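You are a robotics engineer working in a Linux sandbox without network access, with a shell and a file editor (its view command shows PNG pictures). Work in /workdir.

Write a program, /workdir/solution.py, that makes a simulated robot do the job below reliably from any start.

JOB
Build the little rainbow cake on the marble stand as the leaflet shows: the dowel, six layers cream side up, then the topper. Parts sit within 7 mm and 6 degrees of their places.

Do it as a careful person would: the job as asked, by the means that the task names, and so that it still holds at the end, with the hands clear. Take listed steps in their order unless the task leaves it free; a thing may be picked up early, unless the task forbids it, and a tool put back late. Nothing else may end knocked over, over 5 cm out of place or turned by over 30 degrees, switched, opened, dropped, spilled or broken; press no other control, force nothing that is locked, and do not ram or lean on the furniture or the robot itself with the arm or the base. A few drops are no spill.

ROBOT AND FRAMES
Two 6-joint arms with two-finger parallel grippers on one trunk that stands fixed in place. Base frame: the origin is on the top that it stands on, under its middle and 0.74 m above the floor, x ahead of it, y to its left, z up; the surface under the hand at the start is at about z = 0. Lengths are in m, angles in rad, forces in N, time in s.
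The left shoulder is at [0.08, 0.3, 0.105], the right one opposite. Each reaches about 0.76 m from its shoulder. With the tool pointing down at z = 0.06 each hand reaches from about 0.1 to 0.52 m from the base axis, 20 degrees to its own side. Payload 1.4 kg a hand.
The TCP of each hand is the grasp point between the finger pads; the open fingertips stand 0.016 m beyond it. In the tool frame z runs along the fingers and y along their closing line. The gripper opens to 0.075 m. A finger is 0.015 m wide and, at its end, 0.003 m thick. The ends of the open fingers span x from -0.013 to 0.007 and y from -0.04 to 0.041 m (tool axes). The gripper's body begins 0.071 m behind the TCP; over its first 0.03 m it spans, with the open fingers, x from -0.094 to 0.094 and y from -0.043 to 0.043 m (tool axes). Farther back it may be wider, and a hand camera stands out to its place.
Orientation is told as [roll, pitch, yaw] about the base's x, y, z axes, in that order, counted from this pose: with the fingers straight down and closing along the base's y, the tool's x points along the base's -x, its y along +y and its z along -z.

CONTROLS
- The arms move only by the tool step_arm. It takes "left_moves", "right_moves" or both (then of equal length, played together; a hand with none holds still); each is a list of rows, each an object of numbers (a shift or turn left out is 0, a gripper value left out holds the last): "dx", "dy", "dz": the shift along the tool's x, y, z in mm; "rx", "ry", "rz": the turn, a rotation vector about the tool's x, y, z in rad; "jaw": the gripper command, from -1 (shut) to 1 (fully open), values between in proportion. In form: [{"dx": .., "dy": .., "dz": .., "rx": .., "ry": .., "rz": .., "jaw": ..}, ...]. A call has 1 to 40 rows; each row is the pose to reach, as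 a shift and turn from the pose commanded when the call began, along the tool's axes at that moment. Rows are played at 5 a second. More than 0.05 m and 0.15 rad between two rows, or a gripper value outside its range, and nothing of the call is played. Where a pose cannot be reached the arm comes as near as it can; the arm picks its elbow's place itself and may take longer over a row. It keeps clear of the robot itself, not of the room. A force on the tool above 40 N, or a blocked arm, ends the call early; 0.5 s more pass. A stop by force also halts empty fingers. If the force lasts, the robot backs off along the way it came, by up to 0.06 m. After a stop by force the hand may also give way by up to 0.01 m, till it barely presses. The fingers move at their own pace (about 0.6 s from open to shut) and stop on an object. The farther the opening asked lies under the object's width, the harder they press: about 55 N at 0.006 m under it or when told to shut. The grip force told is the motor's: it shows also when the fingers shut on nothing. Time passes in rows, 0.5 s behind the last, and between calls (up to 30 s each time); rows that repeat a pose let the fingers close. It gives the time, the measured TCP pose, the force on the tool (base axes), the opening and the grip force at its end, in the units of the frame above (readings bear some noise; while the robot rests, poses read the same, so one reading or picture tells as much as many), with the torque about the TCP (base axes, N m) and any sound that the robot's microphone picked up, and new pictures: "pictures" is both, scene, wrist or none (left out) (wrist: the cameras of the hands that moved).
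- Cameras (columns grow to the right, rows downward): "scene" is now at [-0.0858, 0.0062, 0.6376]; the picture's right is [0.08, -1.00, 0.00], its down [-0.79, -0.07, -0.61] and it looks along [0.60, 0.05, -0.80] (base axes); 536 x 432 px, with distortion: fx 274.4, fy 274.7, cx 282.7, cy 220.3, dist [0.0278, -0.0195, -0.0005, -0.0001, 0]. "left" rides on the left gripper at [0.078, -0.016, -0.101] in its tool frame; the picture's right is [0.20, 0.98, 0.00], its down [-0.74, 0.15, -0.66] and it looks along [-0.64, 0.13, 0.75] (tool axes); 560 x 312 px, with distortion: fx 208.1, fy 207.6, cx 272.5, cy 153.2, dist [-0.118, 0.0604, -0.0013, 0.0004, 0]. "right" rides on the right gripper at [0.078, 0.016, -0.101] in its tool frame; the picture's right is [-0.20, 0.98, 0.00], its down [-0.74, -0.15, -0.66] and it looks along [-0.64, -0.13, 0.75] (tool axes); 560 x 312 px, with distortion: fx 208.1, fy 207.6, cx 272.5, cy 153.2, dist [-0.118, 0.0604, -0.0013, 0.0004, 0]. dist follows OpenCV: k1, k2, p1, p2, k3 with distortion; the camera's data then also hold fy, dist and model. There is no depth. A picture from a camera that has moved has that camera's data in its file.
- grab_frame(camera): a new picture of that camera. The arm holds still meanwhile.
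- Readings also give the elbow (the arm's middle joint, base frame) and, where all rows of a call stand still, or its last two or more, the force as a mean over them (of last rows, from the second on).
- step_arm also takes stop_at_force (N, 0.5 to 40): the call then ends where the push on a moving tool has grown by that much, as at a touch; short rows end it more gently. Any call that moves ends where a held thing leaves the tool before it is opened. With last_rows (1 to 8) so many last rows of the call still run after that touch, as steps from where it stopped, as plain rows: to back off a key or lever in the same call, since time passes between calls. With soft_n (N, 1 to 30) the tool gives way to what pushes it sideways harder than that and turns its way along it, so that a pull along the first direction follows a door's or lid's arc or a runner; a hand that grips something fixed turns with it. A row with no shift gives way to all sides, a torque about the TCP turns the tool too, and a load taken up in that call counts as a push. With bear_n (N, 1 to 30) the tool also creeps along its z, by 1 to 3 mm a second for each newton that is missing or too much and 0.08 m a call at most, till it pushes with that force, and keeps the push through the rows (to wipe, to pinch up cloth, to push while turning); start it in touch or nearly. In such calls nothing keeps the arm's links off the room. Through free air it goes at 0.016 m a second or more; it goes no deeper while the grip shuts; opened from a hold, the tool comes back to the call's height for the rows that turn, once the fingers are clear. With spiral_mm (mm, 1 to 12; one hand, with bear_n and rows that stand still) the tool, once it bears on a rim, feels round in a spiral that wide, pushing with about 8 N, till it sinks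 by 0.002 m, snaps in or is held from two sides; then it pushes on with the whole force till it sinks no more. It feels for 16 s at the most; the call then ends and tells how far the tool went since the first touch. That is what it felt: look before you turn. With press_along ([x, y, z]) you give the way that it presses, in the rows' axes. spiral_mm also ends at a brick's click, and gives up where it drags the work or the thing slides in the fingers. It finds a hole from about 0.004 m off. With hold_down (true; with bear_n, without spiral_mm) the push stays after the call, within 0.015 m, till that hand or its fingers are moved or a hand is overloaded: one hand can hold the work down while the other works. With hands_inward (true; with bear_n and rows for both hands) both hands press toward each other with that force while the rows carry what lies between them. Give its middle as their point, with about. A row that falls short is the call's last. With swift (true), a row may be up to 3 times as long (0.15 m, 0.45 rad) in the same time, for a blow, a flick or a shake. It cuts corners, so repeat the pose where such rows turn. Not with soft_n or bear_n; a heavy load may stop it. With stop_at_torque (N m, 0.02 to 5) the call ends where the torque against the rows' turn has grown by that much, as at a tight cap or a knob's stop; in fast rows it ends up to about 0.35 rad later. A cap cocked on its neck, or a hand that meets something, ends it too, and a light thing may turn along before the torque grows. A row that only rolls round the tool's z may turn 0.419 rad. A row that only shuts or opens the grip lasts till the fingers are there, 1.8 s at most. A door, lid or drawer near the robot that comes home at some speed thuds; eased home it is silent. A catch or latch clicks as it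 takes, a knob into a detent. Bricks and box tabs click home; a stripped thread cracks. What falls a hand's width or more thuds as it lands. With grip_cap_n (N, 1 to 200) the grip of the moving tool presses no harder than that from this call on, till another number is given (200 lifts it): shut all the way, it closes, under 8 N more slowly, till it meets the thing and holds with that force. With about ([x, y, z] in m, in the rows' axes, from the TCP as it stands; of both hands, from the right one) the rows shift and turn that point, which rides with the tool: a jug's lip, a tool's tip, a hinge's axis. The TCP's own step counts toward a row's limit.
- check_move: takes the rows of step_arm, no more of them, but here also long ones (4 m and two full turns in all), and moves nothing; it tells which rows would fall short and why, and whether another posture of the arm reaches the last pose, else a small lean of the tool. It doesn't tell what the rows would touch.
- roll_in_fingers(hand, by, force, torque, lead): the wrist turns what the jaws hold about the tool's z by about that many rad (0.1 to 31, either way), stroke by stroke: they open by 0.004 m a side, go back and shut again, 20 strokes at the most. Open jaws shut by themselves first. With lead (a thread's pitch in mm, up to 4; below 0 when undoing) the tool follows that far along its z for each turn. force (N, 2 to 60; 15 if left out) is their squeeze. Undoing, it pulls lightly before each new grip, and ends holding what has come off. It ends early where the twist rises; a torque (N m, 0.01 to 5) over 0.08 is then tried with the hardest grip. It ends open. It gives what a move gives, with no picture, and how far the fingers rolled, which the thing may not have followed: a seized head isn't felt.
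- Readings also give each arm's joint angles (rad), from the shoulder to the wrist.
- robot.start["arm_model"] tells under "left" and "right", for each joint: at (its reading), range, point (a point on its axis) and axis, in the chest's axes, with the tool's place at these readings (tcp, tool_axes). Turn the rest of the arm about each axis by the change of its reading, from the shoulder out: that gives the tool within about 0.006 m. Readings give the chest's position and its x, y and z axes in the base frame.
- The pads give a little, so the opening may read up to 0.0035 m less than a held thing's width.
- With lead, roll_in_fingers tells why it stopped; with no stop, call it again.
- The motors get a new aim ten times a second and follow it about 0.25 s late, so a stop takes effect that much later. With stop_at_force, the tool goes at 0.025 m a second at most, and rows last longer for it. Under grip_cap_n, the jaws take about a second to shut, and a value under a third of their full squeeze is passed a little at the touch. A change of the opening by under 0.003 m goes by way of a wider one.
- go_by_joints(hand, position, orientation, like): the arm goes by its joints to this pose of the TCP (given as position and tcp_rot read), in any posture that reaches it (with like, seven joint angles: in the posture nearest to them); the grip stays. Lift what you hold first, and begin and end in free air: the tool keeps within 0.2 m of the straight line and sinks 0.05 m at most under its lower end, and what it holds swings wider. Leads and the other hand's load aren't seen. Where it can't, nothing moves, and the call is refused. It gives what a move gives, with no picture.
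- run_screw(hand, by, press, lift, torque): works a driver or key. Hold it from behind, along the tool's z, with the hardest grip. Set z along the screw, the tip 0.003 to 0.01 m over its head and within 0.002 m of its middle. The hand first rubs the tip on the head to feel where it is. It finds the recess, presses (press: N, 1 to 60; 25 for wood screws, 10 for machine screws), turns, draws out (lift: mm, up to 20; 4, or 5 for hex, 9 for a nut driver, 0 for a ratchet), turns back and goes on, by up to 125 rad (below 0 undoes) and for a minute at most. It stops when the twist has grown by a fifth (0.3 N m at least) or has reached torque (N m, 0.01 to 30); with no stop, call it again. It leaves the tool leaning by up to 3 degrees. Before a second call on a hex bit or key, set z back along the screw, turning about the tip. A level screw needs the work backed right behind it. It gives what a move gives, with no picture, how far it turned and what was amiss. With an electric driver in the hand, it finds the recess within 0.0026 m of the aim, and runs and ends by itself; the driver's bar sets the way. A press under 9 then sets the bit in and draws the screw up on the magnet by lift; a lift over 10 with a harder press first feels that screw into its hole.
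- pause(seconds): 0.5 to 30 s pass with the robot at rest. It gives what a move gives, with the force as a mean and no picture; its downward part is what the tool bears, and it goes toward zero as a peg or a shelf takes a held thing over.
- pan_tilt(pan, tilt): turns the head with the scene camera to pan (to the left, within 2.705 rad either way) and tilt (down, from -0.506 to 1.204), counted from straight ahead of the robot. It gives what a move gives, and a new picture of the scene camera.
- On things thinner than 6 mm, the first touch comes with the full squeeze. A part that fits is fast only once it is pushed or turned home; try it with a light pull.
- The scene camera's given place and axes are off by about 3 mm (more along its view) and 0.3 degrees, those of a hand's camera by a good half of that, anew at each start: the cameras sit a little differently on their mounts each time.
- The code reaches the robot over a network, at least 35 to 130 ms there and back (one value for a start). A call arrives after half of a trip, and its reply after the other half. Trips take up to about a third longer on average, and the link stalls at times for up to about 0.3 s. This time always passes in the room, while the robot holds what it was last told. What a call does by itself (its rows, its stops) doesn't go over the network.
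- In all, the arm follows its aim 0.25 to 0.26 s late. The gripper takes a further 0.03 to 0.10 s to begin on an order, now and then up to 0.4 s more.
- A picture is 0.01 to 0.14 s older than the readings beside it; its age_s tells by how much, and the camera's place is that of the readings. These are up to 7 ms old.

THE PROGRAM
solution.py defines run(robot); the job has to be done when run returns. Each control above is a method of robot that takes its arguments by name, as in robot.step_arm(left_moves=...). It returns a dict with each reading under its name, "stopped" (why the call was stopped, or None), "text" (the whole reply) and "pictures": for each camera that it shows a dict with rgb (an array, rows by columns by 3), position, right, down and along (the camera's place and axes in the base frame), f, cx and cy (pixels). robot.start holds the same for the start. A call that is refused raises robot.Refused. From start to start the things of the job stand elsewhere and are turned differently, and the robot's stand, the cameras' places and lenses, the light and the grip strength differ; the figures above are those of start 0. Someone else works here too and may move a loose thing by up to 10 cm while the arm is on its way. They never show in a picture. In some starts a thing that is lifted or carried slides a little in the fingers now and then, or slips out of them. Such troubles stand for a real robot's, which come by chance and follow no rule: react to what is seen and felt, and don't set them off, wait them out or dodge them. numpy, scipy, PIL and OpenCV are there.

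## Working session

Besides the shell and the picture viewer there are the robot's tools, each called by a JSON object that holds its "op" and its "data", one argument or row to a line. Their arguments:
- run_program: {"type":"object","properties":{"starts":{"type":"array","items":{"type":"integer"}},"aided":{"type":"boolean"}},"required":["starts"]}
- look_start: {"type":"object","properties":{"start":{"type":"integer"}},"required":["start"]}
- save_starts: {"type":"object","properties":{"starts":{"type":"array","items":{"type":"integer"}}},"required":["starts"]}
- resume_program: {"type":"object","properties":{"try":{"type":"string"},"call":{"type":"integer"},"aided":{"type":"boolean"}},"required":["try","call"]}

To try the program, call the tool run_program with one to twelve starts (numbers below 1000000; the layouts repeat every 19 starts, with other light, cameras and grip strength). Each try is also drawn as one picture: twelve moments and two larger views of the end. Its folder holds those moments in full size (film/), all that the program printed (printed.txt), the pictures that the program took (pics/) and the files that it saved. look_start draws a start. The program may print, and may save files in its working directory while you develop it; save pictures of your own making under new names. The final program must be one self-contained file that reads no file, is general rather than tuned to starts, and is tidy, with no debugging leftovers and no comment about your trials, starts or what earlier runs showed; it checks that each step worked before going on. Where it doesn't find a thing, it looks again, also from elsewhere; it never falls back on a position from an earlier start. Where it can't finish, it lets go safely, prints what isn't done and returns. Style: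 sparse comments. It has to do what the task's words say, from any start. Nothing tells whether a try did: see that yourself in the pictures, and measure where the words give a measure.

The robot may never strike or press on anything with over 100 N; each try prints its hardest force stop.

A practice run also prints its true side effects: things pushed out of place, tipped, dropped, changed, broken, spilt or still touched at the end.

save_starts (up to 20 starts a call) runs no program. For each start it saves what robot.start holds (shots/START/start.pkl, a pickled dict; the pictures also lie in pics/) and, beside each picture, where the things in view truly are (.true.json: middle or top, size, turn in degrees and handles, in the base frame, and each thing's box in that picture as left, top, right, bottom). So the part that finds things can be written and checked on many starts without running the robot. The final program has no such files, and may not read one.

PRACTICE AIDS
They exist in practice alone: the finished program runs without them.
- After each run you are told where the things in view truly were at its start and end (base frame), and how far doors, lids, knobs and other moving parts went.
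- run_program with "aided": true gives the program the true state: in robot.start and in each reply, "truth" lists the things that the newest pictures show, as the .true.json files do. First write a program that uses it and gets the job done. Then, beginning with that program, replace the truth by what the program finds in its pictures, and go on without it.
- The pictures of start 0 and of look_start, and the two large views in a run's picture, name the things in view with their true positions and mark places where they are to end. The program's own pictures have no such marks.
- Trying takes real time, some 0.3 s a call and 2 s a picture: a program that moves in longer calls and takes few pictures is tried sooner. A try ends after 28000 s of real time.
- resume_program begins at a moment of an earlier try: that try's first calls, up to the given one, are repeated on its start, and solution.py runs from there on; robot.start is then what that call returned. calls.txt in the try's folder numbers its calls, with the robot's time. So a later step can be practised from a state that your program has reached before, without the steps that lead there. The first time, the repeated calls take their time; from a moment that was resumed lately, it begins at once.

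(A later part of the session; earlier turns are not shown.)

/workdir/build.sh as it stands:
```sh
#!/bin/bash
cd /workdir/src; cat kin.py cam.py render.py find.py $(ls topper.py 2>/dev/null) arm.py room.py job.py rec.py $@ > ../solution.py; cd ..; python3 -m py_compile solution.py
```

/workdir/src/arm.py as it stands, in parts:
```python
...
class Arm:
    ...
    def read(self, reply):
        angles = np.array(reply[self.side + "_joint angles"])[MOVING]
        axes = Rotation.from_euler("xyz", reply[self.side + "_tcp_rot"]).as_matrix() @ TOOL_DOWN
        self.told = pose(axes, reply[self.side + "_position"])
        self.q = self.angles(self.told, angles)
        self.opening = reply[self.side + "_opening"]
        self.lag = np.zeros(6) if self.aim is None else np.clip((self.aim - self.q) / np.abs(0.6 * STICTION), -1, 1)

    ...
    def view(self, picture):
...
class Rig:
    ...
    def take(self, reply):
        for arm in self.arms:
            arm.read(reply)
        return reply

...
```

```bash
cd /workdir && cat src/kin.py src/cam.py src/render.py
```

```text
import numpy as np
import cv2
from scipy import ndimage
from scipy.optimize import least_squares
from scipy.spatial import cKDTree
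from scipy.spatial.transform import Rotation

UP = np.array([0.0, 0.0, 1.0])
TOOL_DOWN = np.diag([-1.0, 1.0, -1.0])
MOVING = [0, 1, 3, 4, 5, 6]


def unit(v):
    return np.asarray(v, float) / np.linalg.norm(v, axis=-1, keepdims=True)


def rot(v):
    return cv2.Rodrigues(np.asarray(v, float))[0]


def rotvec(R):
    return Rotation.from_matrix(R).as_rotvec()


def pose(R=np.eye(3), p=(0, 0, 0)):
    T = np.eye(4)
    T[:3, :3], T[:3, 3] = R, p
    return T


def inv(T):
    return pose(T[:3, :3].T, -T[:3, :3].T @ T[:3, 3])


def apply(T, points):
    return np.asarray(points) @ T[:3, :3].T + T[:3, 3]


def shifted(T, d):
    return pose(T[:3, :3], T[:3, 3] + d)


def tool_axes(yaw, lean):
    """Fingers down, their tips swung out by lean toward the heading yaw."""
    return rot([0, 0, yaw]) @ rot([0, -lean, 0]) @ TOOL_DOWN


class Chain:
    def __init__(self, model, chest):
        self.at = np.array(model["at"])[MOVING]
        self.low, self.high = np.array(model["range"])[MOVING].T
        self.points = apply(chest, np.array(model["point"])[MOVING])
        self.axes = unit(np.array(model["axis"])[MOVING] @ chest[:3, :3].T)
        axes = Rotation.from_matrix(np.array(model["tool_axes"]).T).as_matrix()
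        self.tool = chest @ pose(axes, model["tcp"])
        self.foot = self.points[0]

    def frames(self, q):
        R, t = np.eye(3), np.zeros(3)
        points, axes = np.empty((6, 3)), np.empty((6, 3))
        for i in range(6):
            points[i], axes[i] = R @ self.points[i] + t, R @ self.axes[i]
            R = R @ rot(self.axes[i] * (q[i] - self.at[i]))
            t = points[i] - R @ self.points[i]
        return pose(R, t) @ self.tool, points, axes

    def fk(self, q):
        return self.frames(q)[0]

    def jacobian(self, q):
        T, points, axes = self.frames(q)
        return T, np.vstack([np.cross(axes, T[:3, 3] - points).T, axes.T])

    def bearing(self, p):
        return np.arctan2(p[1] - self.foot[1], p[0] - self.foot[0])

    def ik(self, goal, q=None, margin=0.0):
        """Joint angles that reach the goal within the limits, or None."""
        if q is None:
            q = self.at.copy()
            q[0] = self.bearing(goal[:3, 3]) * self.axes[0, 2]
        for _ in range(40):
            T, J = self.jacobian(q)
            miss = np.r_[goal[:3, 3] - T[:3, 3], cv2.Rodrigues(goal[:3, :3] @ T[:3, :3].T)[0].ravel()]
            if np.abs(miss).max() < 1e-5:
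                inside = np.all(q > self.low + margin) and np.all(q < self.high - margin)
                return q if inside else None
            step = J.T @ np.linalg.solve(J @ J.T + 1e-5 * np.eye(6), miss)
            q = q + step * min(1.0, 0.5 / np.abs(step).max())
        return None


class View:
    """One picture with its lens; T is the camera's pose in the base frame."""

    def __init__(self, picture):
        self.rgb = np.asarray(picture["rgb"], np.float32)
        self.h, self.w = self.rgb.shape[:2]
        self.f = np.array([picture["f"], picture.get("fy", picture["f"])])
        self.c = np.array([picture["cx"], picture["cy"]])
        self.dist = np.array(picture.get("dist", np.zeros(5)), float)
        axes = np.array([picture["right"], picture["down"], picture["along"]]).T
        self.told = pose(Rotation.from_matrix(axes).as_matrix(), picture["position"])
        self.T = self.told
        self.white = np.percentile(self.rgb.min(-1), 90)
        self.robot = self.dark_masses()

    def dark_masses(self):
        """Mask of the robot's black parts."""
        smooth = cv2.GaussianBlur(self.rgb, (0, 0), 0.8)
        high, low = smooth.max(-1), smooth.min(-1)
        dark = ((high < 0.5 * self.white) & (high - low < 0.2 * high + 4)).astype(np.uint8)
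        _, labels, stats, _ = cv2.connectedComponentsWithStats(cv2.morphologyEx(dark, cv2.MORPH_OPEN, np.ones((3, 3))))
        large = stats[:, cv2.CC_STAT_AREA] > 700
        large[0] = False
        return cv2.dilate(large[labels].astype(np.uint8), np.ones((5, 5))) > 0

    def pixels(self, local):
        x, y = np.moveaxis(np.clip(local[..., :2] / np.maximum(local[..., 2:], 1e-3), -3, 3), -1, 0)
        k1, k2, p1, p2, k3 = self.dist
        r2 = x * x + y * y
        k = 1 + r2 * (k1 + r2 * (k2 + r2 * k3))
        u = x * k + 2 * p1 * x * y + p2 * (r2 + 2 * x * x)
        v = y * k + p1 * (r2 + 2 * y * y) + 2 * p2 * x * y
        return np.stack([u, v], -1) * self.f + self.c

    def project(self, points):
        return self.pixels(apply(inv(self.T), points))

    def rays(self, uv):
        """Unit rays in the camera's axes."""
        uv = np.asarray(uv, float)
        K = np.array([[self.f[0], 0, self.c[0]], [0, self.f[1], self.c[1]], [0, 0, 1]])
        xy = cv2.undistortPoints(uv.reshape(-1, 1, 2), K, self.dist).reshape(uv.shape)
        return unit(np.concatenate([xy, np.ones(uv.shape[:-1] + (1,))], -1))

    def at_height(self, uv, z):
        d = self.rays(uv) @ self.T[:3, :3].T
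        return self.T[:3, 3] + d * (z - self.T[2, 3]) / d[..., 2:]

    def inside(self, uv, margin=0):
        return np.all((uv >= margin) & (uv <= np.array([self.w, self.h]) - 1 - margin), -1)


class Balls:
    """Balls of one size, squashed along z."""

    def __init__(self, centres, radius, half_height, paint):
        self.scale = np.array([1 / radius, 1 / radius, 1 / half_height])
        self.centres, self.paint = np.array(centres) * self.scale, paint

    def hits(self, o, d):
        o, d = o * self.scale, d * self.scale
        length = np.sqrt(np.einsum("ij,ij->i", d, d))
        to = self.centres - o
        b = (d / length[:, None]) @ to.T
        gap = b * b - ((to * to).sum(1) - 1)
        i = np.flatnonzero((gap > 0).any(1))
        t = np.where(gap[i] > 0, b[i] - np.sqrt(np.abs(gap[i])), np.inf)
        nearest, t = t.argmin(1), t.min(1) / length[i]
        yield i, t, unit((d[i] * t[:, None] - to[nearest]) * self.scale), self.paint


class Lathe:
    """A profile of (radius, z) points turned about z, run from the bottom outward and up."""

    def __init__(self, profile, paints, frame=np.eye(4), half=False):
        self.profile, self.paints, self.frame, self.half = profile, paints, frame, half

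    def hits(self, o, d):
        R = self.frame[:3, :3]
        o, d = (o - self.frame[:3, 3]) @ R, d @ R
        dd, od, oo = d[:, 0] ** 2 + d[:, 1] ** 2, d[:, :2] @ o[:2], o[:2] @ o[:2]
        near = np.flatnonzero(od * od > dd * (oo - max(r for r, _ in self.profile) ** 2))
        d, dd, od = d[near], dd[near], od[near]
        dz = np.where(np.abs(d[:, 2]) < 1e-9, 1e-9, d[:, 2])
        for (r0, z0), (r1, z1), paint in zip(self.profile, self.profile[1:], self.paints):
            if z0 == z1:
                t = (z0 - o[2]) / dz
                r2 = oo + t * (2 * od + t * dd)
                ok = (r2 >= min(r0, r1) ** 2) & (r2 <= max(r0, r1) ** 2) & (dz * (r1 - r0) > 0)
            else:
                slope = (r1 - r0) / (z1 - z0)
                r = r0 + slope * (o[2] - z0)
                a, b = dd - (slope * dz) ** 2 + 1e-12, od - r * slope * dz
                gap = b * b - a * (oo - r * r)
                t = (-b - np.sign(z1 - z0) * np.sqrt(np.abs(gap))) / a
                z = o[2] + t * dz
                ok = (gap > 0) & (z >= min(z0, z1)) & (z <= max(z0, z1))
            if self.half:
                ok &= o[1] + t * d[:, 1] > 0
            i = np.flatnonzero(ok & (t > 0))
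            normal = np.empty((len(i), 3))
            normal[:, :2] = unit(o[:2] + d[i, :2] * t[i, None] + 1e-12) * (z1 - z0)
            normal[:, 2] = r0 - r1
            yield near[i], t[i], normal / np.hypot(z1 - z0, r1 - r0) @ R.T, paint


class Shape:
    def __init__(self, parts, rings):
        self.parts = parts
        self.hull = np.vstack([ring(r, z, 16) for r, z in rings])

    def cast(self, o, d):
        depth, normal, paint = np.full(len(d), np.inf), np.zeros((len(d), 3)), np.full(len(d), -1)
        for part in self.parts:
            for i, t, n, k in part.hits(o, d):
                front = t < depth[i]
                i = i[front]
                depth[i], normal[i], paint[i] = t[front], n[front], k
        return depth, normal, paint


def ring(radius, z, n, phase=0.0):
    a = phase + np.arange(n) * 2 * np.pi / n
    return np.stack([radius * np.cos(a), radius * np.sin(a), np.full(n, z)], 1)


def blur(image, sigma):
    return cv2.GaussianBlur(image, (0, 0), sigma, borderType=cv2.BORDER_REPLICATE)


def spread(values, known):
    """Fill the unknown pixels from the nearest known ones."""
    known = known.astype(np.float32)[..., None]
    both = np.concatenate([values * known, known], -1).astype(np.float32)
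    both = blur(both, 1.2) + 1e-2 * blur(both, 3.0) + 1e-6 * both.mean((0, 1)) + 1e-12
    return both[..., :-1] / both[..., -1:]


class Patch:
    """The part of a picture round a thing, compared with a drawing of its shape."""

    def __init__(self, view, shape, T, stride, hidden=None):
        self.view, self.shape, self.stride = view, shape, stride
        local = apply(inv(view.T) @ T, shape.hull)
        uv = view.pixels(local)
        self.low = np.maximum(np.floor(uv.min(0) - 7 * stride), 0).astype(int)
        high = np.minimum(uv.max(0) + 8 * stride, [view.w, view.h])
        self.size = w, h = tuple(int(n) for n in (high - self.low) // stride)
        self.usable = min(w, h) > 8 and local[:, 2].min() > 0.01
        if not self.usable:
            return
        window = np.s_[self.low[1]:self.low[1] + h * stride, self.low[0]:self.low[0] + w * stride]
        self.rgb = blur(self.shrink(view.rgb[window]), 0.6)
        hidden = view.robot if hidden is None else hidden | view.robot
        self.free = self.shrink(hidden[window].astype(np.float32)) < 0.3
        n = 3 if w * h < 3000 else 2
        grid = np.stack(np.meshgrid(np.arange(w * n), np.arange(h * n)), -1)
        grid = grid + np.random.default_rng(0).random(grid.shape)
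        self.rays = view.rays(grid * stride / n - 0.5 + self.low)

    def shrink(self, image):
        return cv2.resize(image, self.size, interpolation=cv2.INTER_AREA)

    def compare(self, T):
        """Normal equations for a shift and turn of T, the share of contrast explained, the colours."""
        view, fine = self.view, self.rays.shape[:2]
        C = inv(T) @ view.T
        depth, normal, paint = self.shape.cast(C[:3, 3], self.rays.reshape(-1, 3) @ C[:3, :3].T)
        hit = paint >= 0
        cover = self.shrink(hit.reshape(fine).astype(np.float32))
        alpha = blur(cover, 1.0)
        use = self.free & (blur(cover, 1.4) > 0.03)
        if (use & (cover > 0.5)).sum() < 12:
            return None
        back = spread(self.rgb, self.free & (alpha < 0.02)) * (1 - alpha[..., None])
        light = np.c_[np.ones(len(hit)), normal].astype(np.float32).reshape(fine + (4,))
        paints = np.flatnonzero(np.bincount(paint[hit]))
        masks = [(paint == k).reshape(fine + (1,)) for k in paints]
        basis = np.concatenate([blur(self.shrink(light * m), 1.0) for m in masks], -1)
        A, y = basis[use].astype(float), (self.rgb - back)[use]
        ridge = np.diag(np.tile([1e-2, 0.3, 0.3, 0.3], len(paints)))
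        weight = np.ones(len(A))
        for _ in range(2):
            tint = np.linalg.solve((A.T * weight) @ A + ridge, (A.T * weight) @ y)
            error = np.linalg.norm(y - A @ tint, axis=1)
            weight = 1 / (1 + (error / (3 * np.median(error) + 8)) ** 2)
        drawn = (basis @ tint.astype(np.float32) + back).astype(np.float32)
        gv, gu = (g[use] for g in np.gradient(drawn, axis=(0, 1)))
        far = self.shrink(np.where(hit, depth, 0).reshape(fine).astype(np.float32))
        far = blur(far, 1.4)[use] / blur(cover, 1.4)[use]
        local = unit(self.shrink(self.rays)[use]) * far[:, None]
        lever = apply(view.T, local) - T[:3, 3]
        moves = np.stack([np.broadcast_to(e, lever.shape) for e in np.eye(3)] + [np.cross(e, lever) for e in np.eye(3)])
        flow = (view.pixels(local + 1e-5 * moves @ view.T[:3, :3]) - view.pixels(local)) / (1e-5 * self.stride)
        J = -(flow[..., :1] * gu + flow[..., 1:] * gv)
        J = np.concatenate([J, cv2.Laplacian(drawn, -1)[use][None]])
        J = J - A @ (np.linalg.solve((A.T * weight) @ A + ridge, A.T * weight) @ J)
        miss = y - A @ tint
        noise = 8 * ((weight * error ** 2).sum() / (3 * weight.sum()) + 1)
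        Jw = (J * weight[:, None]).reshape(7, -1) / noise
        H, g = Jw @ J.reshape(7, -1).T, Jw @ miss.ravel()
        H[6, 6] += 10
        H, g = H[:6, :6] - np.outer(H[:6, 6], H[6, :6]) / H[6, 6], g[:6] - H[:6, 6] * g[6] / H[6, 6]
        sv, su = (s[use] for s in np.gradient(self.rgb, axis=(0, 1)))
        match = (su * gu + sv * gv).sum() / np.sqrt((su ** 2 + sv ** 2).sum() * (gu ** 2 + gv ** 2).sum() + 1e-9)
        colours = {}
        for j, k in enumerate(paints):
            share = A[:, 4 * j]
            if share.sum() > 1:
                colours[k] = A[:, 4 * j:4 * j + 4].sum(0) @ tint[4 * j:4 * j + 4] / share.sum()
        self.drawn, self.use = drawn, use
        return H, g, match, colours


class Fit:
    def __init__(self, T, H=None, match=0.0, colours=None):
        self.T, self.H, self.match, self.colours = T, H, match, colours or {}
        self.p, self.axis = T[:3, 3], T[:3, 2]


def fit(views, shape, T, strides=(2, 1), loose=(0.02, 0.3), hidden=None, rounds=7):
    """Move a shape till its drawing matches the pictures; loose says how far it may shift and turn."""
    first, result = T, Fit(T)
    prior = np.diag(np.r_[np.ones(3) / loose[0], np.ones(3) / loose[1]] ** 2)
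    for stride in strides:
        patches = [Patch(v, shape, T, stride, hidden(v) if hidden else None) for v in views]
        for _ in range(rounds):
            terms = [t for t in (p.compare(T) for p in patches if p.usable) if t]
            if not terms:
                break
            H, g = sum(t[0] for t in terms), sum(t[1] for t in terms)
            gone = np.r_[T[:3, 3] - first[:3, 3], rotvec(T[:3, :3] @ first[:3, :3].T)]
            step = np.linalg.solve(H + prior, g - prior @ gone)
            before = views[0].project(apply(T, shape.hull))
            after = views[0].project(apply(pose(rot(step[3:]) @ T[:3, :3], T[:3, 3] + step[:3]), shape.hull))
            moved = np.abs(after - before).max() / stride
            step *= min(1.0, 3.0 / (moved + 1e-9))
            T = pose(rot(step[3:]) @ T[:3, :3], T[:3, 3] + step[:3])
            result = Fit(T, H, np.mean([t[2] for t in terms]), terms[0][3])
            result.patches = patches
            if moved < (0.08 if stride == strides[-1] else 0.2):
                break
    return result
```

```bash
cd /workdir && cat src/find.py
```

```text
ORDER = ["purple", "blue", "green", "yellow", "orange", "red"]
# Logarithms of a sponge's colour over that of its cream, less their mean.
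TINTS = {"purple": (0.03, -0.36, 0.33), "blue": (-0.40, -0.08, 0.48), "green": (-0.22, 0.38, -0.16),
         "yellow": (0.38, 0.27, -0.65), "orange": (0.58, 0.05, -0.63), "red": (0.63, -0.27, -0.36),
         "pink": (0.14, -0.16, 0.02), "brown": (0.24, 0.0, -0.24)}

BOARD = 0.008
LAYER_R, LAYER_H, SPONGE_H, HOLE_R, BEADS, BEAD_RING = 0.028, 0.016, 0.0125, 0.0056, 15, 0.0225
STAND_R, STAND_TOP = 0.075, 0.042
DOWEL_R, DOWEL_L, BORE_R = 0.005, 0.119, 0.0027
REST_TOP, REST_DOWEL_TOP = 0.038, 0.133
LEAFLET_W, LEAFLET_H, LEAFLET_SLOPE = 0.42, 0.265, 0.5

SPONGE = Lathe([(HOLE_R, 0), (LAYER_R, 0), (LAYER_R, SPONGE_H), (HOLE_R, SPONGE_H), (HOLE_R, 0), (0, 0)],
               [0, 0, 0, 2, 3])
CREAM_BAND = Lathe([(0.027, SPONGE_H), (0.026, 0.0147), (BEAD_RING, 0.0157), (0.019, 0.0147), (0.018, SPONGE_H)],
                   [1] * 4)
LAYER_HULL = [(LAYER_R, 0), (LAYER_R, LAYER_H)]
PLAIN_LAYER = Shape([SPONGE, CREAM_BAND], LAYER_HULL)
LAYER = Shape([SPONGE, Balls(ring(BEAD_RING, 0.0128, BEADS), 0.0051, 0.0035, 1)], LAYER_HULL)


def sample(view, points, image=None):
    uv = view.project(points).astype(np.float32)
    flat = uv.reshape(len(uv), -1, 2)
    image = view.rgb if image is None else image
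    values = cv2.remap(image, flat[..., 0], flat[..., 1], cv2.INTER_LINEAR, borderMode=cv2.BORDER_REPLICATE)
    return values.reshape(uv.shape[:-1] + image.shape[2:])


def saturation(rgb):
    return (rgb.max(-1) - rgb.min(-1)) / (rgb.max(-1) + 10)


class Plan:
    """A picture laid out flat on a level plane over the table."""
    CELL = 0.0025

    def __init__(self, view, z):
        x, y = np.meshgrid(np.arange(0, 0.74, self.CELL), np.arange(-0.62, 0.66, self.CELL), indexing="ij")
        self.points = np.stack([x, y, np.full_like(x, z)], -1)
        self.rgb = blur(sample(view, self.points), 0.8)
        self.seen = view.inside(view.project(self.points)) & (sample(view, self.points, view.robot * 1.0) < 0.5)

    def at(self, image, offsets):
        return np.stack([np.roll(image, -np.round(o[:2] / self.CELL).astype(int), (0, 1)) for o in np.array(offsets)])

    def peaks(self, score, floor):
        i, j = np.nonzero((score == ndimage.maximum_filter(score, 15)) & (score > floor) & self.seen)
        return [(self.points[i[k], j[k]], score[i[k], j[k]]) for k in np.argsort(-score[i, j])]


def layer_spots(view):
    plan = Plan(view, BOARD + SPONGE_H)
    pale, sat = np.log(plan.rgb.min(-1) + 20), saturation(plan.rgb)
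    outer, inner = ring(0.0215, 0, 12), ring(0.011, 0, 12)
    step = np.minimum(plan.at(pale, outer) - plan.at(pale, inner), 2 * (plan.at(sat, inner) - plan.at(sat, outer)))
    return [p - SPONGE_H * UP for p, _ in plan.peaks(blur(np.sort(step, 0)[1:5].mean(0), 1), 0.06)[:16]]


def colour_name(colours):
    if 0 not in colours or 1 not in colours or saturation(colours[1]) > 0.42:
        return None
    tint = np.log(np.maximum(colours[0], 4) / np.maximum(colours[1], 4))
    dark, tint = tint.max() < -0.65, tint - tint.mean()
    name = max(TINTS, key=lambda n: unit(TINTS[n]) @ tint)
    strength = np.linalg.norm(tint)
    if name in ("orange", "brown"):
        name = "brown" if dark else "orange"
    if unit(TINTS[name]) @ tint > 0.95 * strength and strength > 0.55 * np.linalg.norm(TINTS[name]):
        return name


def fit_layer(view, T, loose=(0.03, 0.2)):
    radius = LAYER_R * view.f[0] / np.linalg.norm(T[:3, 3] - view.T[:3, 3])
    found = fit([view], PLAIN_LAYER, T, (3, 2) if radius > 30 else (2, 1) if radius > 18 else (1,), loose)
    if found.match > 0.5:
        beads = sample(view, apply(found.T, ring(0.0215, 0.015, 120))).min(-1)
        turn = -np.angle(np.fft.rfft(beads)[BEADS]) / BEADS
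        found = fit([view], LAYER, found.T @ pose(rot(turn * UP)), (1,), loose)
    found.name = colour_name(found.colours)
    return found


def ground(view, p):
    """Height of what lies under a place, and how sure that is: the bare wood or the grey board."""
    wood = woodiness(sample(view, [p[0], p[1], 0] + ring(0.042, BOARD, 24))).mean()
    return (0.0, 0.0007) if wood > 0.88 else (BOARD, 0.0007) if wood < 0.12 else (0.006, 0.003)


def find_layers(view, loose=(0.03, 0.2)):
    layers = {}
    for p in layer_spots(view):
        lower = view.at_height(view.project(p), ground(view, p)[0])
        found = fit_layer(view, pose(p=lower), loose)
        if found.name and found.match > max(0.75, layers[found.name].match if found.name in layers else 0):
            layers[found.name] = found
    return layers


def find_stand(view):
    """The middle of the stand's top: a round edge with a dark hole in it."""
    plan = Plan(view, STAND_TOP)
    grey = np.log(plan.rgb.mean(-1) + 10)
    warm = np.log((plan.rgb[..., 0] + 10) / (plan.rgb[..., 2] + 10))
    inner, outer = ring(STAND_R - 0.004, 0, 36), ring(STAND_R + 0.004, 0, 36)
    edge = plan.at(grey, inner) - plan.at(grey, outer) + np.abs(plan.at(warm, inner) - plan.at(warm, outer))
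    hole = plan.at(grey, ring(0.011, 0, 8)).min(0) - grey
    found = plan.peaks(np.clip(edge, -0.1, 0.25).mean(0) + 0.4 * np.clip(hole, 0, 0.3), 0.14)
    return found[0] if found else None


def woodiness(rgb):
    red, green, blue = np.moveaxis(np.log(rgb + 10), -1, 0)
    return np.clip((red - blue - 0.22) / 0.15, 0, 1) * (np.abs(green - 0.55 * red - 0.45 * blue) < 0.12)


def find_dowel(view):
    """Where a thin pale upright line rises from a wooden block."""
    plan = Plan(view, REST_TOP)
    pale = blur(np.log(view.rgb.min(-1) + 10), 0.6)
    side = unit(np.cross(plan.points - view.T[:3, 3], UP)) * 0.011
    ridges = []
    for height in np.linspace(0.008, REST_DOWEL_TOP - REST_TOP - 0.008, 9):
        middle, left, right = (sample(view, plan.points + height * UP + k * side, pale) for k in (0, 1, -1))
        ridges.append(np.clip(middle - np.maximum(left, right), -0.1, 0.3))
    wood = woodiness(plan.rgb)
    block = plan.at(wood, ring(0.018, 0, 12)).mean(0)
    found = plan.peaks(np.mean(ridges, 0) * np.minimum(block / 0.7, 1), 0.1)
    return found[0] if found else None


def find_rest(view, hole):
    """Pose of the wooden block round the dowel's hole."""
    def outline(grown):
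        x, y = 0.06 + grown, 0.025 + grown
        corners = [(x, y, 0), (-x, y, 0), (-x, -y, 0), (x, -y, 0)]
        return np.vstack([np.linspace(corners[i - 1], corners[i], n)[1:-1] for i, n in enumerate((6, 12, 6, 12))])

    def contrast(T):
        inner, outer = (sample(view, apply(T, outline(grown))) for grown in (-0.005, 0.005))
        own = np.median(inner, 0)
        return np.mean(np.minimum(np.linalg.norm(outer - own, axis=1), 30) - np.linalg.norm(inner - own, axis=1))

    return max((pose(rot(a * UP), hole + d) @ pose(p=(0.03, 0, 0)) for a in np.radians(np.arange(0, 360, 4))
                for d in np.vstack([np.zeros(3), ring(0.005, 0, 4)])), key=contrast)


def find_leaflet(view):
    """The middle of the leaflet's lower edge: paper behind it, wood before and beside it."""
    plan = Plan(view, 0.002)
    wood = woodiness(plan.rgb)
    half = LEAFLET_W / 2
    edge = [((0, y), (-0.008, 0)) for y in np.linspace(-half, half, 15)]
    lean = LEAFLET_SLOPE * np.array([1.0, 0, 0]) + UP
    score = np.mean([np.diff(plan.at(wood, [np.subtract(p, n), np.add(p, n)]), axis=0)[0] for p, n in edge], 0)
    picture = woodiness(blur(view.rgb, 0.8))
    for height in (0.01, 0.03, 0.05):
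        for y in (-half, half):
            out, within = (sample(view, plan.points + height * lean + [0, y * k, 0], picture) for k in (1.04, 0.96))
            score = score + (out - within) / 6
    face = [height * lean + [0, y, 0] for height in (0.06, 0.14, 0.24) for y in np.linspace(-half, half, 5) * 0.9]
    score = score - 2 * np.mean([sample(view, plan.points + p, picture) for p in face], 0)
    score = score - (plan.points[..., 0] < 0.33)
    found = plan.peaks(blur(score.astype(np.float32), 1), 0.5)
    return found[0] if found else None


def leaflet_corners(foot, grown=0.0):
    top = LEAFLET_H * (LEAFLET_SLOPE * np.array([1.0, 0, 0]) + UP)
    return np.array([foot + k * top + [0, y * (LEAFLET_W / 2 + grown), 0] for k in (0, 1) for y in (-1, 1)])


def masked(view, points):
    mask = np.zeros((view.h, view.w), np.uint8)
    corners = np.clip(view.project(points), -3000, 3000).round().astype(np.int32)
    return cv2.fillConvexPoly(mask, cv2.convexHull(corners), 1) > 0


STAND_HOLE = Shape([Lathe([(HOLE_R, 0), (0, 0)], [0])], [(HOLE_R, 0)])


def dowel_shape(length):
    """The dowel from its top, at z = 0, down to this length."""
    profile = [(0, -length), (0.004, -length), (DOWEL_R, 0.001 - length), (DOWEL_R, -0.001), (0.004, 0), (BORE_R, 0), (0, 0)]
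    return Shape([Lathe(profile, [0, 0, 0, 1, 1, 2])], [(DOWEL_R, 0), (DOWEL_R, -length / 2), (DOWEL_R, -length)])


def dark_spot(view, p, radius, reach):
    """The place near p, at its height, that is darkest against a ring round it."""
    steps = np.arange(-reach, reach, 0.0005)
    places = p + np.stack(np.meshgrid(steps, steps, 0), -1).reshape(-1, 1, 3)
    pale = np.log(view.rgb.min(-1) + 10)
    rim = np.sort(sample(view, places + ring(1.45 * radius, 0, 12), pale), 1)[:, :8].mean(1)
    depth = rim - np.log(sample(view, places + ring(0.4 * radius, 0, 6)).max(-1) + 10).mean(1)
    depth[~view.inside(view.project(places[:, 0]), 4) | (sample(view, places[:, 0], view.robot * 1.0) > 0.5)] = -1
    return places[depth.argmax(), 0], depth.max()
```

```bash
cd /workdir && cat src/arm.py src/room.py
```

```text
# One finger's outline in the tool's axes, y counted from its pad.
TIP_BACK, TIP_PAD, TIP_OUT = (-0.0065, 0, 0.016), (0.0063, 0, 0.016), (0.0063, 0.0027, 0.016)
WAIST, SHOULDER, BACK = (0.0068, 0.0071, -0.0114), (0.0069, 0.0232, -0.05), (-0.0463, 0, -0.04)
ROOT_PAD, ROOT_OUT, ROOT_BACK = (0.007, 0, -0.071), (0.007, 0.025, -0.071), (-0.068, 0, -0.071)
FULL_OPENING, PALM = 0.075, -0.066
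# The command's lead at which each joint breaks free; the signs keep the tool's own swing small.
STICTION = np.array([0.012, 0.024, -0.027, 0.026, 0.022, 0.016])
ERROR_MEAN = np.r_[np.zeros(18), [-0.004, -0.001, -0.001, -0.004, -0.004, -0.005], np.zeros(6)]
ERROR_SPREAD = np.repeat([0.05, 0.05, 0.02, 0.02, 0.008, 0.008, 0.002, 0.002, 0.001, 0.004], 3)


def on_finger(points, opening, side):
    return (np.array(points) + [0, opening / 2, 0]) * [1, side, 1]


def hand_points(opening):
    """Points on the hand's surface, in the tool's axes."""
    edges = [(TIP_BACK, ROOT_BACK), (TIP_PAD, ROOT_PAD), (TIP_OUT, WAIST), (WAIST, SHOULDER), (SHOULDER, ROOT_OUT),
             ((-0.0065, 0.0027, 0.016), (-0.075, 0.022, -0.071)), (ROOT_OUT, (-0.075, 0.022, -0.071))]
    finger = np.vstack([np.linspace(a, b, 7) for a, b in edges])
    body = [(x, y, z) for x in np.linspace(-0.094, 0.007, 6) for y in np.linspace(-0.045, 0.045, 5) for z in (-0.07, -0.1)]
    wrist = np.vstack([ring(0.04, z, 8) - [0.044, 0, 0] for z in (-0.13, -0.165, -0.2)])
    camera = [(x, y, z) for x in (0.07, 0.097) for y in (-0.03, 0, 0.03) for z in (-0.09, -0.125)]
    return np.vstack([on_finger(finger, opening, 1), on_finger(finger, opening, -1), body, wrist, camera,
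                      [(0.03, 0, -0.105), (0.05, 0, -0.105)]])


class Arm:
    """One arm. Joint angles are as read; tool() and solve() add the errors that the pictures have shown."""

    def __init__(self, side, start):
        chest = pose(np.array(start["chest axes"]).T, start["chest position"])
        self.side, self.chain = side, Chain(start["arm_model"][side], chest)
        self.outward = np.sign(self.chain.foot[1])
        self.errors, self.aim, self.held = ERROR_MEAN.copy(), None, np.zeros((0, 3))
        self.read(start)
        self.told_mount = self.mount = None

    def read(self, reply):
        angles = np.array(reply[self.side + "_joint angles"])[MOVING]
        axes = Rotation.from_euler("xyz", reply[self.side + "_tcp_rot"]).as_matrix() @ TOOL_DOWN
        self.told = pose(axes, reply[self.side + "_position"])
        self.q = self.angles(self.told, angles)
        self.opening = reply[self.side + "_opening"]
        self.lag = np.zeros(6) if self.aim is None else np.clip((self.aim - self.q) / np.abs(0.6 * STICTION), -1, 1)

    def angles(self, told, rough):
        q = self.chain.ik(told, rough, -0.2)
        return rough if q is None else q

    def terms(self, q, lag):
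        """How zero offset, gain, sag and backlash add to the joint angles."""
        T, points, axes = self.chain.frames(q)
        centres = np.array([points[0], points[1:3].mean(0), points[2:4].mean(0), points[3:5].mean(0), points[5],
                            apply(T, [-0.035, 0, -0.09])])
        weights = np.array([0, 12, 10, 4.5, 4, 8])
        load = np.einsum("ij,ij->i", np.cross(UP, [weights[j:] @ (centres[j:] - points[j]) for j in range(6)]), axes)
        return np.hstack([np.diag(x) for x in (np.ones(6), q - self.chain.at, load, lag)])

    def twist(self):
        return pose(rot(self.errors[27:]), self.errors[24:27])

    def tool(self, q=None):
        q, lag = (self.q, self.lag) if q is None else (q, np.zeros(6))
        return self.chain.fk(q + self.terms(q, lag) @ self.errors[:24]) @ self.twist()

    def solve(self, T, near=None, margin=0.06):
        true = self.chain.ik(T @ inv(self.twist()), near, -0.15)
        if true is None:
            return None
        q = true
        for _ in range(3):
            q = true - self.terms(q, np.zeros(6)) @ self.errors[:24]
        inside = np.all(q > self.chain.low + margin) and np.all(q < self.chain.high - margin)
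        return q if inside and q[2] > 0.45 else None

    def body(self, q):
        """Points on the hand, its load and the forearm, in the base frame."""
        points = self.chain.frames(q)[1]
        links = np.vstack([np.linspace(points[2], points[3], 6), np.linspace(points[1], points[2], 5)])
        links = (links[:, None] + 0.04 * np.vstack([np.eye(3), -np.eye(3)])).reshape(-1, 3)
        return np.vstack([apply(self.tool(q), np.vstack([hand_points(self.opening), self.held])), links])

    def view(self, picture):
        view = View(picture)
        if self.mount is None:
            self.told_mount = self.mount = inv(self.told) @ view.told
        self.q = self.angles(view.told @ inv(self.told_mount), self.q)
        view.arm, view.q, view.lag, view.opening = self, self.q, self.lag, self.opening
        view.tool = self.tool()
        view.T = view.tool @ self.mount
        own = np.zeros((view.h, view.w), np.uint8)
        pieces = [[TIP_BACK, TIP_PAD, TIP_OUT, WAIST, ROOT_PAD, ROOT_BACK], [WAIST, SHOULDER, ROOT_OUT, ROOT_PAD, BACK]]
        pieces = [on_finger(p, self.opening, side) for p in pieces for side in (1, -1)]
        pieces.append([(x, y, z) for x in (0.007, -0.07) for y in (-0.05, 0.05) for z in (PALM, -0.1)])
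        for piece in pieces:
            corners = view.pixels(apply(inv(self.mount), piece)).round().astype(np.int32)
            cv2.fillConvexPoly(own, cv2.convexHull(corners), 1)
        view.robot = view.robot | (cv2.dilate(own, np.ones((5, 5))) > 0)
        return view

    def find_mount(self, views):
        """Shift the camera on its mount till the fingers' edges lie where the pictures show them."""
        edges = [(BACK, TIP_BACK, 6), (TIP_PAD, TIP_OUT, 2), (TIP_OUT, WAIST, 3), (WAIST, SHOULDER, 5)]
        points, ahead = [], []
        for side in (1, -1):
            for a, b, n in edges:
                a, b = on_finger([a, b], views[0].opening, side)
                points.extend(np.linspace(a, b, n + 2)[1:-1])
                ahead.extend([unit(b - a) * side * 1e-4] * n)

        def drawn(shift, offset=0):
            return views[0].pixels(apply(inv(shifted(self.told_mount, shift * 1e-3)), np.add(points, offset)))

        shift = np.zeros(3)
        for reach in (9, 4):
            uv = drawn(shift)
            normal = unit(drawn(shift, ahead) - uv)[:, ::-1] * [1, -1]
            steps = np.arange(-reach, reach, 0.25)
            u, v = np.moveaxis(uv[:, None] + steps[:, None] * normal[:, None], -1, 0).astype(np.float32)
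            profile = np.mean([cv2.remap(view.rgb.max(-1), u, v, cv2.INTER_LINEAR) for view in views], 0)
            seen = uv + steps[ndimage.gaussian_filter1d(profile, 3, order=1).argmax(1), None] * normal
            shift = least_squares(lambda s: np.r_[((drawn(s) - seen) * normal).sum(1) / 0.4, s / 1.5], shift,
                                  loss="soft_l1").x
        self.mount = shifted(self.told_mount, shift * 1e-3)


class Calibration:
    """Fits both arms' errors and the places of landmarks to all that the hand cameras have seen."""

    def __init__(self, arms):
        self.arms, self.sightings = arms, []
        self.mean, self.spread = np.tile(ERROR_MEAN, 2), np.tile(ERROR_SPREAD, 2)
        self.x = self.mean.copy()

    def landmark(self, p, spread):
        self.mean, self.spread, self.x = np.r_[self.mean, p], np.r_[self.spread, spread], np.r_[self.x, p]
        return slice(len(self.x) - 3, len(self.x))

    def add(self, view, marks):
        """marks: (landmark, place as the view shows it, whether its size told its distance)."""
        if marks:
            marks = [(mark, apply(inv(view.T), p), ranged) for mark, p, ranged in marks]
            self.sightings.append((view.arm, view.q, view.arm.terms(view.q, view.lag), marks))

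    def solve(self, tolerances=(12, 5, 5)):
        for tolerance in tolerances:
            H = np.diag(self.spread ** -2)
            g = H @ (self.mean - self.x)
            for arm, q, terms, marks in self.sightings:
                T, joints = arm.chain.jacobian(q + terms @ arm.errors[:24])
                camera, first = T @ arm.twist() @ arm.mount, 30 * self.arms.index(arm)
                J, miss, play = np.zeros((3 * len(marks), len(self.x))), [], []
                for rows, (mark, local, ranged) in zip(np.split(J, len(marks)), marks):
                    far, ray = np.linalg.norm(local), unit(camera[:3, :3] @ local)
                    along = np.outer(ray, ray)
                    W = (np.eye(3) - along) / (0.002 * far) + ranged * along / (0.025 * far ** 2 + 0.005 * far)
                    p = apply(camera, local if ranged else unit(local) * np.linalg.norm(self.x[mark] - camera[:3, 3]))
                    W /= np.sqrt(1 + (np.linalg.norm(W @ (self.x[mark] - p)) / tolerance) ** 2)
                    moved = W @ np.c_[np.eye(3), np.cross(p - T[:3, 3], np.eye(3))]
                    rows[:, first:first + 30] = moved @ np.c_[joints @ terms, np.kron(np.eye(2), T[:3, :3])]
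                    rows[:, mark] = -W
                    miss.extend(W @ (self.x[mark] - p))
                    play.extend(moved @ joints * 0.0015)
                weighted = J.T @ np.linalg.inv(np.eye(len(J)) + np.dot(play, np.transpose(play)))
                H, g = H + weighted @ J, g + weighted @ miss
            self.x = self.x + np.linalg.solve(H, g)
            self.arms[0].errors, self.arms[1].errors = self.x[:30], self.x[30:60]


class Trouble(Exception):
    """A step did not work."""


class Rig:
    """Plays joint paths through step_arm and keeps track of what was commanded."""

    def __init__(self, robot):
        self.robot = robot
        self.arms = [Arm(side, robot.start) for side in ("left", "right")]

    def other(self, arm):
        return self.arms[1 - self.arms.index(arm)]

    def take(self, reply):
        for arm in self.arms:
            arm.read(reply)
        return reply

    def anchor(self, arm, q):
        """Command an absolute pose, so that the rows that follow have a known origin."""
        T = arm.chain.fk(q)
        angles = Rotation.from_matrix(T[:3, :3] @ TOOL_DOWN).as_euler("xyz")
        reply = self.robot.go_by_joints(hand=arm.side, position=T[:3, 3].tolist(), orientation=angles.tolist(),
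                                        like=np.insert(q, 2, 0).tolist())
        arm.aim = q
        self.take(reply)

    def play(self, paths, opening=None, **options):
        count = max(len(path) for path in paths.values())
        for first in range(0, count, 40):
            moves = {}
            for arm, path in paths.items():
                origin, rows = inv(arm.chain.fk(arm.aim)), []
                for i in range(first, min(first + 40, count)):
                    arm.aim = path[min(i, len(path) - 1)]
                    step = origin @ arm.chain.fk(arm.aim)
                    values = np.r_[step[:3, 3] * 1000, rotvec(step[:3, :3])].tolist()
                    rows.append(dict(zip(("dx", "dy", "dz", "rx", "ry", "rz"), values)))
                    if opening is not None:
                        rows[-1]["jaw"] = float(np.clip(2 * opening / FULL_OPENING - 1, -1, 1))
                moves[arm.side + "_moves"] = rows
            reply = self.take(self.robot.step_arm(**moves, **options))
            if reply["stopped"] or "out of reach" in reply["text"]:
                for arm in paths:
                    arm.aim = None
                raise Trouble(reply["stopped"] or "a move fell short")

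    def grip(self, arm, opening):
        self.play({arm: [arm.aim] * 2}, opening)

    def look(self, arm):
        return arm.view(self.take(self.robot.grab_frame(camera=arm.side))["pictures"][arm.side])


def spaced(arm, corners, step=0.04, turn=0.12):
    """Joint rows through these corners, no farther apart than a row may be."""
    rows = []
    for a, b in zip(corners, corners[1:]):
        poses = [arm.chain.fk(q) for q in np.linspace(a, b, 9)]
        moves = [inv(A) @ B for A, B in zip(poses, poses[1:])]
        most = max(max(np.linalg.norm(M[:3, 3]) / step, np.linalg.norm(rotvec(M[:3, :3])) / turn) for M in moves)
        rows.extend(np.linspace(a, b, int(np.ceil(8 * most - 1e-6)) + 1)[1:])
    return rows or [corners[-1]]


def shaken(rows, first=1.0, last=1.0):
    """The same rows with a swing laid over them that keeps the joints from sticking."""
    sizes = np.linspace(first, last, len(rows))
    return [q + STICTION * size * (-1) ** (i // 2) for i, (q, size) in enumerate(zip(rows, sizes))]


def settled(q, count=18):
    """A dying swing, which leaves the joints at their command despite friction."""
    return shaken([q] * count, 1.25, 0.45) + [q]


def post(p, radius, top):
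    def distance(points):
        out, above = np.linalg.norm(points[:, :2] - p[:2], axis=1) - radius, points[:, 2] - top
        return np.hypot(np.maximum(out, 0), np.maximum(above, 0)) + np.minimum(np.maximum(out, above), 0)
    return distance


def box(T, half):
    def distance(points):
        out = np.abs(apply(inv(T), points)) - half
        return np.linalg.norm(np.maximum(out, 0), axis=1) + np.minimum(out.max(1), 0)
    return distance


def between(points, others):
    return cKDTree(others).query(points)[0].min()


class Room:
    """What stands on the table, as distance functions by name."""

    def __init__(self, rig):
        self.rig = rig
        self.things = {"trunk": post(np.zeros(2), 0.035, 0.7), "trunk foot": post(np.zeros(2), 0.058, 0.08),
                       "table": lambda points: points[:, 2] - BOARD}

    def clearance(self, points, skip=()):
        return min(distance(points).min() for name, distance in self.things.items() if name not in skip)

    def room_for(self, arm, q, skip=()):
        other, body = self.rig.other(arm), arm.body(q)
        return min(self.clearance(body, skip), between(body, other.body(other.q)) - 0.008)

    def raised(self, arm, q, z, inward):
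        T = arm.tool(q)
        out = rot(arm.chain.bearing(T[:3, 3]) * UP)
        p = T[:3, 3] + max(z - T[2, 3], 0) * UP - inward * out[:, 0]
        for lean in np.arange(0, 1.0, 0.12):
            found = arm.solve(pose(rot(-lean * out[:, 1]) @ T[:3, :3], p), q, 0.03)
            if found is not None:
                return found
        return q

    def route(self, arm, start, goal, wanted=0.028):
        """The lowest way from start to goal that keeps clear, and by how much it fails to."""
        ends = [(arm.tool(q)[:3, 3], self.room_for(arm, q)) for q in (start, goal)]
        best = None
        for inward in (0, 0.06, 0.12):
            for z in (0, 0.1, 0.14, 0.18, 0.22, 0.27):
                corners = [start, self.raised(arm, start, z, inward), self.raised(arm, goal, z, inward), goal]
                lack = 0.0
                for q in spaced(arm, corners, 0.025, 0.15):
                    p = arm.tool(q)[:3, 3]
                    need = min(wanted, *(room - 0.003 + 0.25 * np.linalg.norm(p - end) for end, room in ends))
                    lack = max(lack, need - self.room_for(arm, q))
                    if best and lack >= best[1]:
                        break
                if not best or lack < best[1]:
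                    best = spaced(arm, corners), lack
                if lack <= 0:
                    return best
        return best
```

```bash
cd /workdir && cat src/job.py src/rec.py mont.py
```

```text
def line(arm, q, shift, step=0.01):
    """Joint rows that carry the tool straight along shift, without a turn."""
    T, rows = arm.tool(q), [q]
    for part in np.linspace(0, 1, int(np.ceil(np.linalg.norm(shift) / step)) + 1)[1:]:
        rows.append(arm.solve(shifted(T, part * np.asarray(shift)), rows[-1], 0.035))
        if rows[-1] is None:
            raise Trouble("a straight move is out of reach")
    return rows[1:] or rows


class Baker:
    def __init__(self, robot):
        self.robot, self.rig = robot, Rig(robot)
        self.room, self.calibration = Room(self.rig), Calibration(self.rig.arms)
        self.layers, self.marks = {}, {}
        self.stand = self.dowel = None

    def posture(self, arm, inward, reach, z, lean, turn=0.0):
        """A pose told from the arm's foot, the same for both arms but mirrored."""
        heading = -arm.outward * inward
        p = np.r_[arm.chain.foot[:2], z] + rot(heading * UP)[:, 0] * reach
        return arm.solve(pose(tool_axes(heading - arm.outward * turn, lean), p), margin=0.01)

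    def rest_posture(self, arm):
        return self.posture(arm, -0.45, 0.25, 0.19, 0.5)

    def go(self, arm, goal, before=(), after=(), opening=None):
        rows, lack = self.room.route(arm, before[-1] if len(before) else arm.aim, goal)
        log('go', arm.side, len(rows), 'lack', mm(lack))
        self.rig.play({arm: [*before, *rows, *after]}, opening)

    def survey(self):
        view = View(self.rig.take(self.robot.pan_tilt(pan=0.0, tilt=0.95))["pictures"]["scene"])
        leaflet = find_leaflet(view)
        if leaflet:
            slant = np.arctan(LEAFLET_SLOPE)
            middle = leaflet_corners(leaflet[0]).mean(0)
            self.room.things["leaflet"] = box(pose(rot([0, slant, 0]), middle), [0.004, LEAFLET_W / 2, LEAFLET_H / 2 / np.cos(slant)])
            view.robot |= masked(view, leaflet_corners(leaflet[0], 0.02))
        for name, found in find_layers(view, ([0.01, 0.01, 0.0005], 0.2)).items():
            self.layers[name] = found.T
            self.marks[name] = self.calibration.landmark(apply(found.T, SPONGE_H * UP), [0.006, 0.006, ground(view, found.p)[1]])
            self.room.things[name] = post(found.p, LAYER_R, found.p[2] + LAYER_H + 0.002)
        self.stand = find_stand(view)[0]
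        self.room.things["stand"] = post(self.stand, STAND_R, STAND_TOP)
        self.dowel = find_dowel(view)[0]
        self.room.things["rest"] = box(find_rest(view, self.dowel) @ pose(p=-0.02 * UP), [0.06, 0.025, 0.02])
        self.room.things["dowel"] = post(self.dowel, 0.012, REST_DOWEL_TOP)

    def calibrate(self):
        views = {arm: [] for arm in self.rig.arms}
        for spec in [(0.1, 0.2, 0.16, 0.3, 0.9), (0.6, 0.2, 0.15, 0.22, -0.6), (0.75, 0.24, 0.17, 0.55, 0.1)]:
            self.rig.play({arm: spaced(arm, [arm.aim] + [self.posture(arm, *spec)]) + [self.posture(arm, *spec)] for arm in views})
            for arm in views:
                views[arm].append(self.rig.look(arm))
        for arm in views:
            arm.find_mount(views[arm])
            for view in views[arm]:
                marks = []
                for name, found in find_layers(view).items():
                    if name in self.layers and found.match > 0.85 and np.linalg.norm(view.project(found.p) - view.project(self.layers[name][:3, 3])) < 60:
                        marks.append((self.marks[name], apply(found.T, SPONGE_H * UP), True))
                log('cal', arm.side, len(marks))
                self.calibration.add(view, marks)
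        self.calibration.solve((200, 50, 20, 10, 5, 5))
        for arm in views: log(arm.side, 'mount', mm((arm.mount - arm.told_mount)[:3, 3]), 'err', mm(arm.errors[:6]), mm((arm.tool() - arm.told)[:3, 3]), mm(rotvec((arm.tool() @ inv(arm.told))[:3, :3])))
        for n, m in self.marks.items(): log(n, mm(self.calibration.x[m] - _REC.truth[n + ' sponge layer']['centre'] - [0, 0, .0043]))

    def build(self):
        rig = self.rig
        for arm in rig.arms:
            rig.anchor(arm, self.rest_posture(arm))
        self.survey()
        self.calibrate()
        left, arm = rig.arms
        top = np.r_[self.dowel[:2], REST_DOWEL_TOP]
        R = tool_axes(arm.chain.bearing(top), 0.62)
        q = arm.solve(pose(R, top + 0.035 * UP))
        self.go(arm, q, after=[q])
        view = rig.look(arm)
        p, depth = dark_spot(view, top, BORE_R, 0.025)
        f = fit([view], dowel_shape(0.09), pose(p=p), (1,), ([.01, .01, .001], 0.01))
        log('dowel', mm(p), depth, mm(f.p), f.match, _REC.truth['cake dowel']['centre'])
        q = arm.solve(pose(R, f.p - 0.035 * UP))
        rig.play({arm: shaken(line(arm, q, 0.06 * UP)[::-1]) + settled(q)}, 0.045)
        rig.look(arm)
        rig.grip(arm, 0)
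        view = rig.look(arm)
        log('opening', arm.opening)
        hold = inv(view.tool) @ pose(p=f.p)
        rig.play({arm: shaken(line(arm, q, 0.055 * UP, 0.005))})
        rig.look(arm)
        log(_REC.truth['cake dowel'], _REC.truth['dowel rest'])
        del self.room.things['dowel']
        b = left.chain.bearing(self.stand)
        self.go(left, left.solve(pose(tool_axes(b, 0.6), self.stand + 0.09 * UP - 0.075 * rot(b * UP)[:, 0])))
        turn = rot((arm.chain.bearing(self.stand) - arm.chain.bearing(top)) * UP)
        arm.held = apply(hold, dowel_shape(DOWEL_L).hull)
        q = arm.solve(pose(turn, self.stand + (DOWEL_L + 0.02) * UP) @ inv(hold))
        self.go(arm, q, after=settled(q))
        for k in range(2):
            for a in (arm, left):
                view = rig.look(a)
                p, depth = dark_spot(view, self.stand, HOLE_R, 0.025)
                f = fit([view], dowel_shape(DOWEL_L), arm.tool() @ hold, (2, 1), (0.003, 0.02))
                log(a.side, 'hole', mm(p), depth, 'dowel', mm(apply(f.T, -DOWEL_L / 2 * UP)), mm(f.axis), f.match, mm(apply(arm.tool() @ hold, -DOWEL_L / 2 * UP)), 'lag', mm(a.aim - a.q))
            log(_REC.truth['cake dowel'], _REC.truth['marble cake stand']['centre'])
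            if k == 0:
                q = arm.solve(pose(turn, p + (DOWEL_L + 0.007) * UP) @ inv(hold))
                rig.play({arm: settled(q)})


def run(robot):
    Baker(robot).build()


import pickle, traceback, time as _time
np.set_printoptions(precision=4, suppress=True, linewidth=200)
def mm(x): return (np.asarray(x, float) * 1000).round(1).tolist()
_LOG = open('log.txt', 'w')
_REC = None
def log(*a):
    print('[%d %.0fs]' % (_REC.n, _REC.t), *a, file=_LOG, flush=True)
class Recorder:
    def __init__(s, robot):
        global _REC
        s.robot, s.start, s.Refused, s.n, s.t = robot, robot.start, robot.Refused, 0, robot.start['t']
        s.f = open('rec.pkl', 'wb'); s.truth = {}; s.dump('start', {}, robot.start); _REC = s
    def dump(s, name, k, r):
        r = dict(r)
        for t in r.get('truth') or []: s.truth[t['name']] = t
        if r.get('pictures'):
            r['pictures'] = {c: {**p, 'rgb': cv2.imencode('.png', np.asarray(p['rgb']))[1]} for c, p in r['pictures'].items()}
        pickle.dump((name, k, r), s.f); s.f.flush()
    def __getattr__(s, name):
        def call(**k):
            s.n += 1
            try: r = getattr(s.robot, name)(**k)
            except s.Refused as e:
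                s.dump(name, k, {'refused': str(e)}); log('REFUSED', name, e); raise
            s.t = r.get('t', s.t); s.dump(name, k, r)
            odd = [l for l in r['text'].split('\n') if not l.startswith(('t:', 'left_', 'right_', 'chest', 'head', 'truth', 'pictures')) and 'joints allow' not in l and l != 'taken']
            if odd or r.get('stopped'): log('NOTE', name, r.get('stopped'), str(odd)[:400])
            return r
        return call
_run = run
def run(robot):
    t0 = _time.time()
    try: _run(Recorder(robot))
    except Exception: log(traceback.format_exc()); print(traceback.format_exc()[-600:])
    log('real', round(_time.time() - t0), 'cpu', round(_time.process_time()))
import sys
from PIL import Image
def mont(files,out,cols=2,scale=1.0,rot=False,crop=None):
    ims=[Image.open(f).convert('RGB') if isinstance(f,str) else Image.fromarray(f) for f in files]
    if crop: ims=[i.crop(crop) for i in ims]
    if rot: ims=[i.rotate(180) for i in ims]
    ims=[i.resize((int(i.width*scale),int(i.height*scale)),Image.BICUBIC) for i in ims]
    w=max(i.width for i in ims);h=max(i.height for i in ims)
    W=Image.new('RGB',(w*min(cols,len(ims)),h*((len(ims)+cols-1)//cols)))
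    for k,i in enumerate(ims): W.paste(i,((k%cols)*w,(k//cols)*h))
    W.save(out)
```

```bash
cd /workdir && python3 - <<'E'
s=open('src/arm.py').read()
s=s.replace('return arm.view(self.take(self.robot.grab_frame(camera=arm.side))["pictures"][arm.side])','return arm.view(self.robot.grab_frame(camera=arm.side)["pictures"][arm.side])')
open('src/arm.py','w').write(s)
E
./build.sh; ls runs
```

```text
002_start1
003_start0
004_start0
005_start8
006_start8
007_start14
007_start3
007_start8
008_start11
008_start16
008_start2
009_start4
009_start8
```

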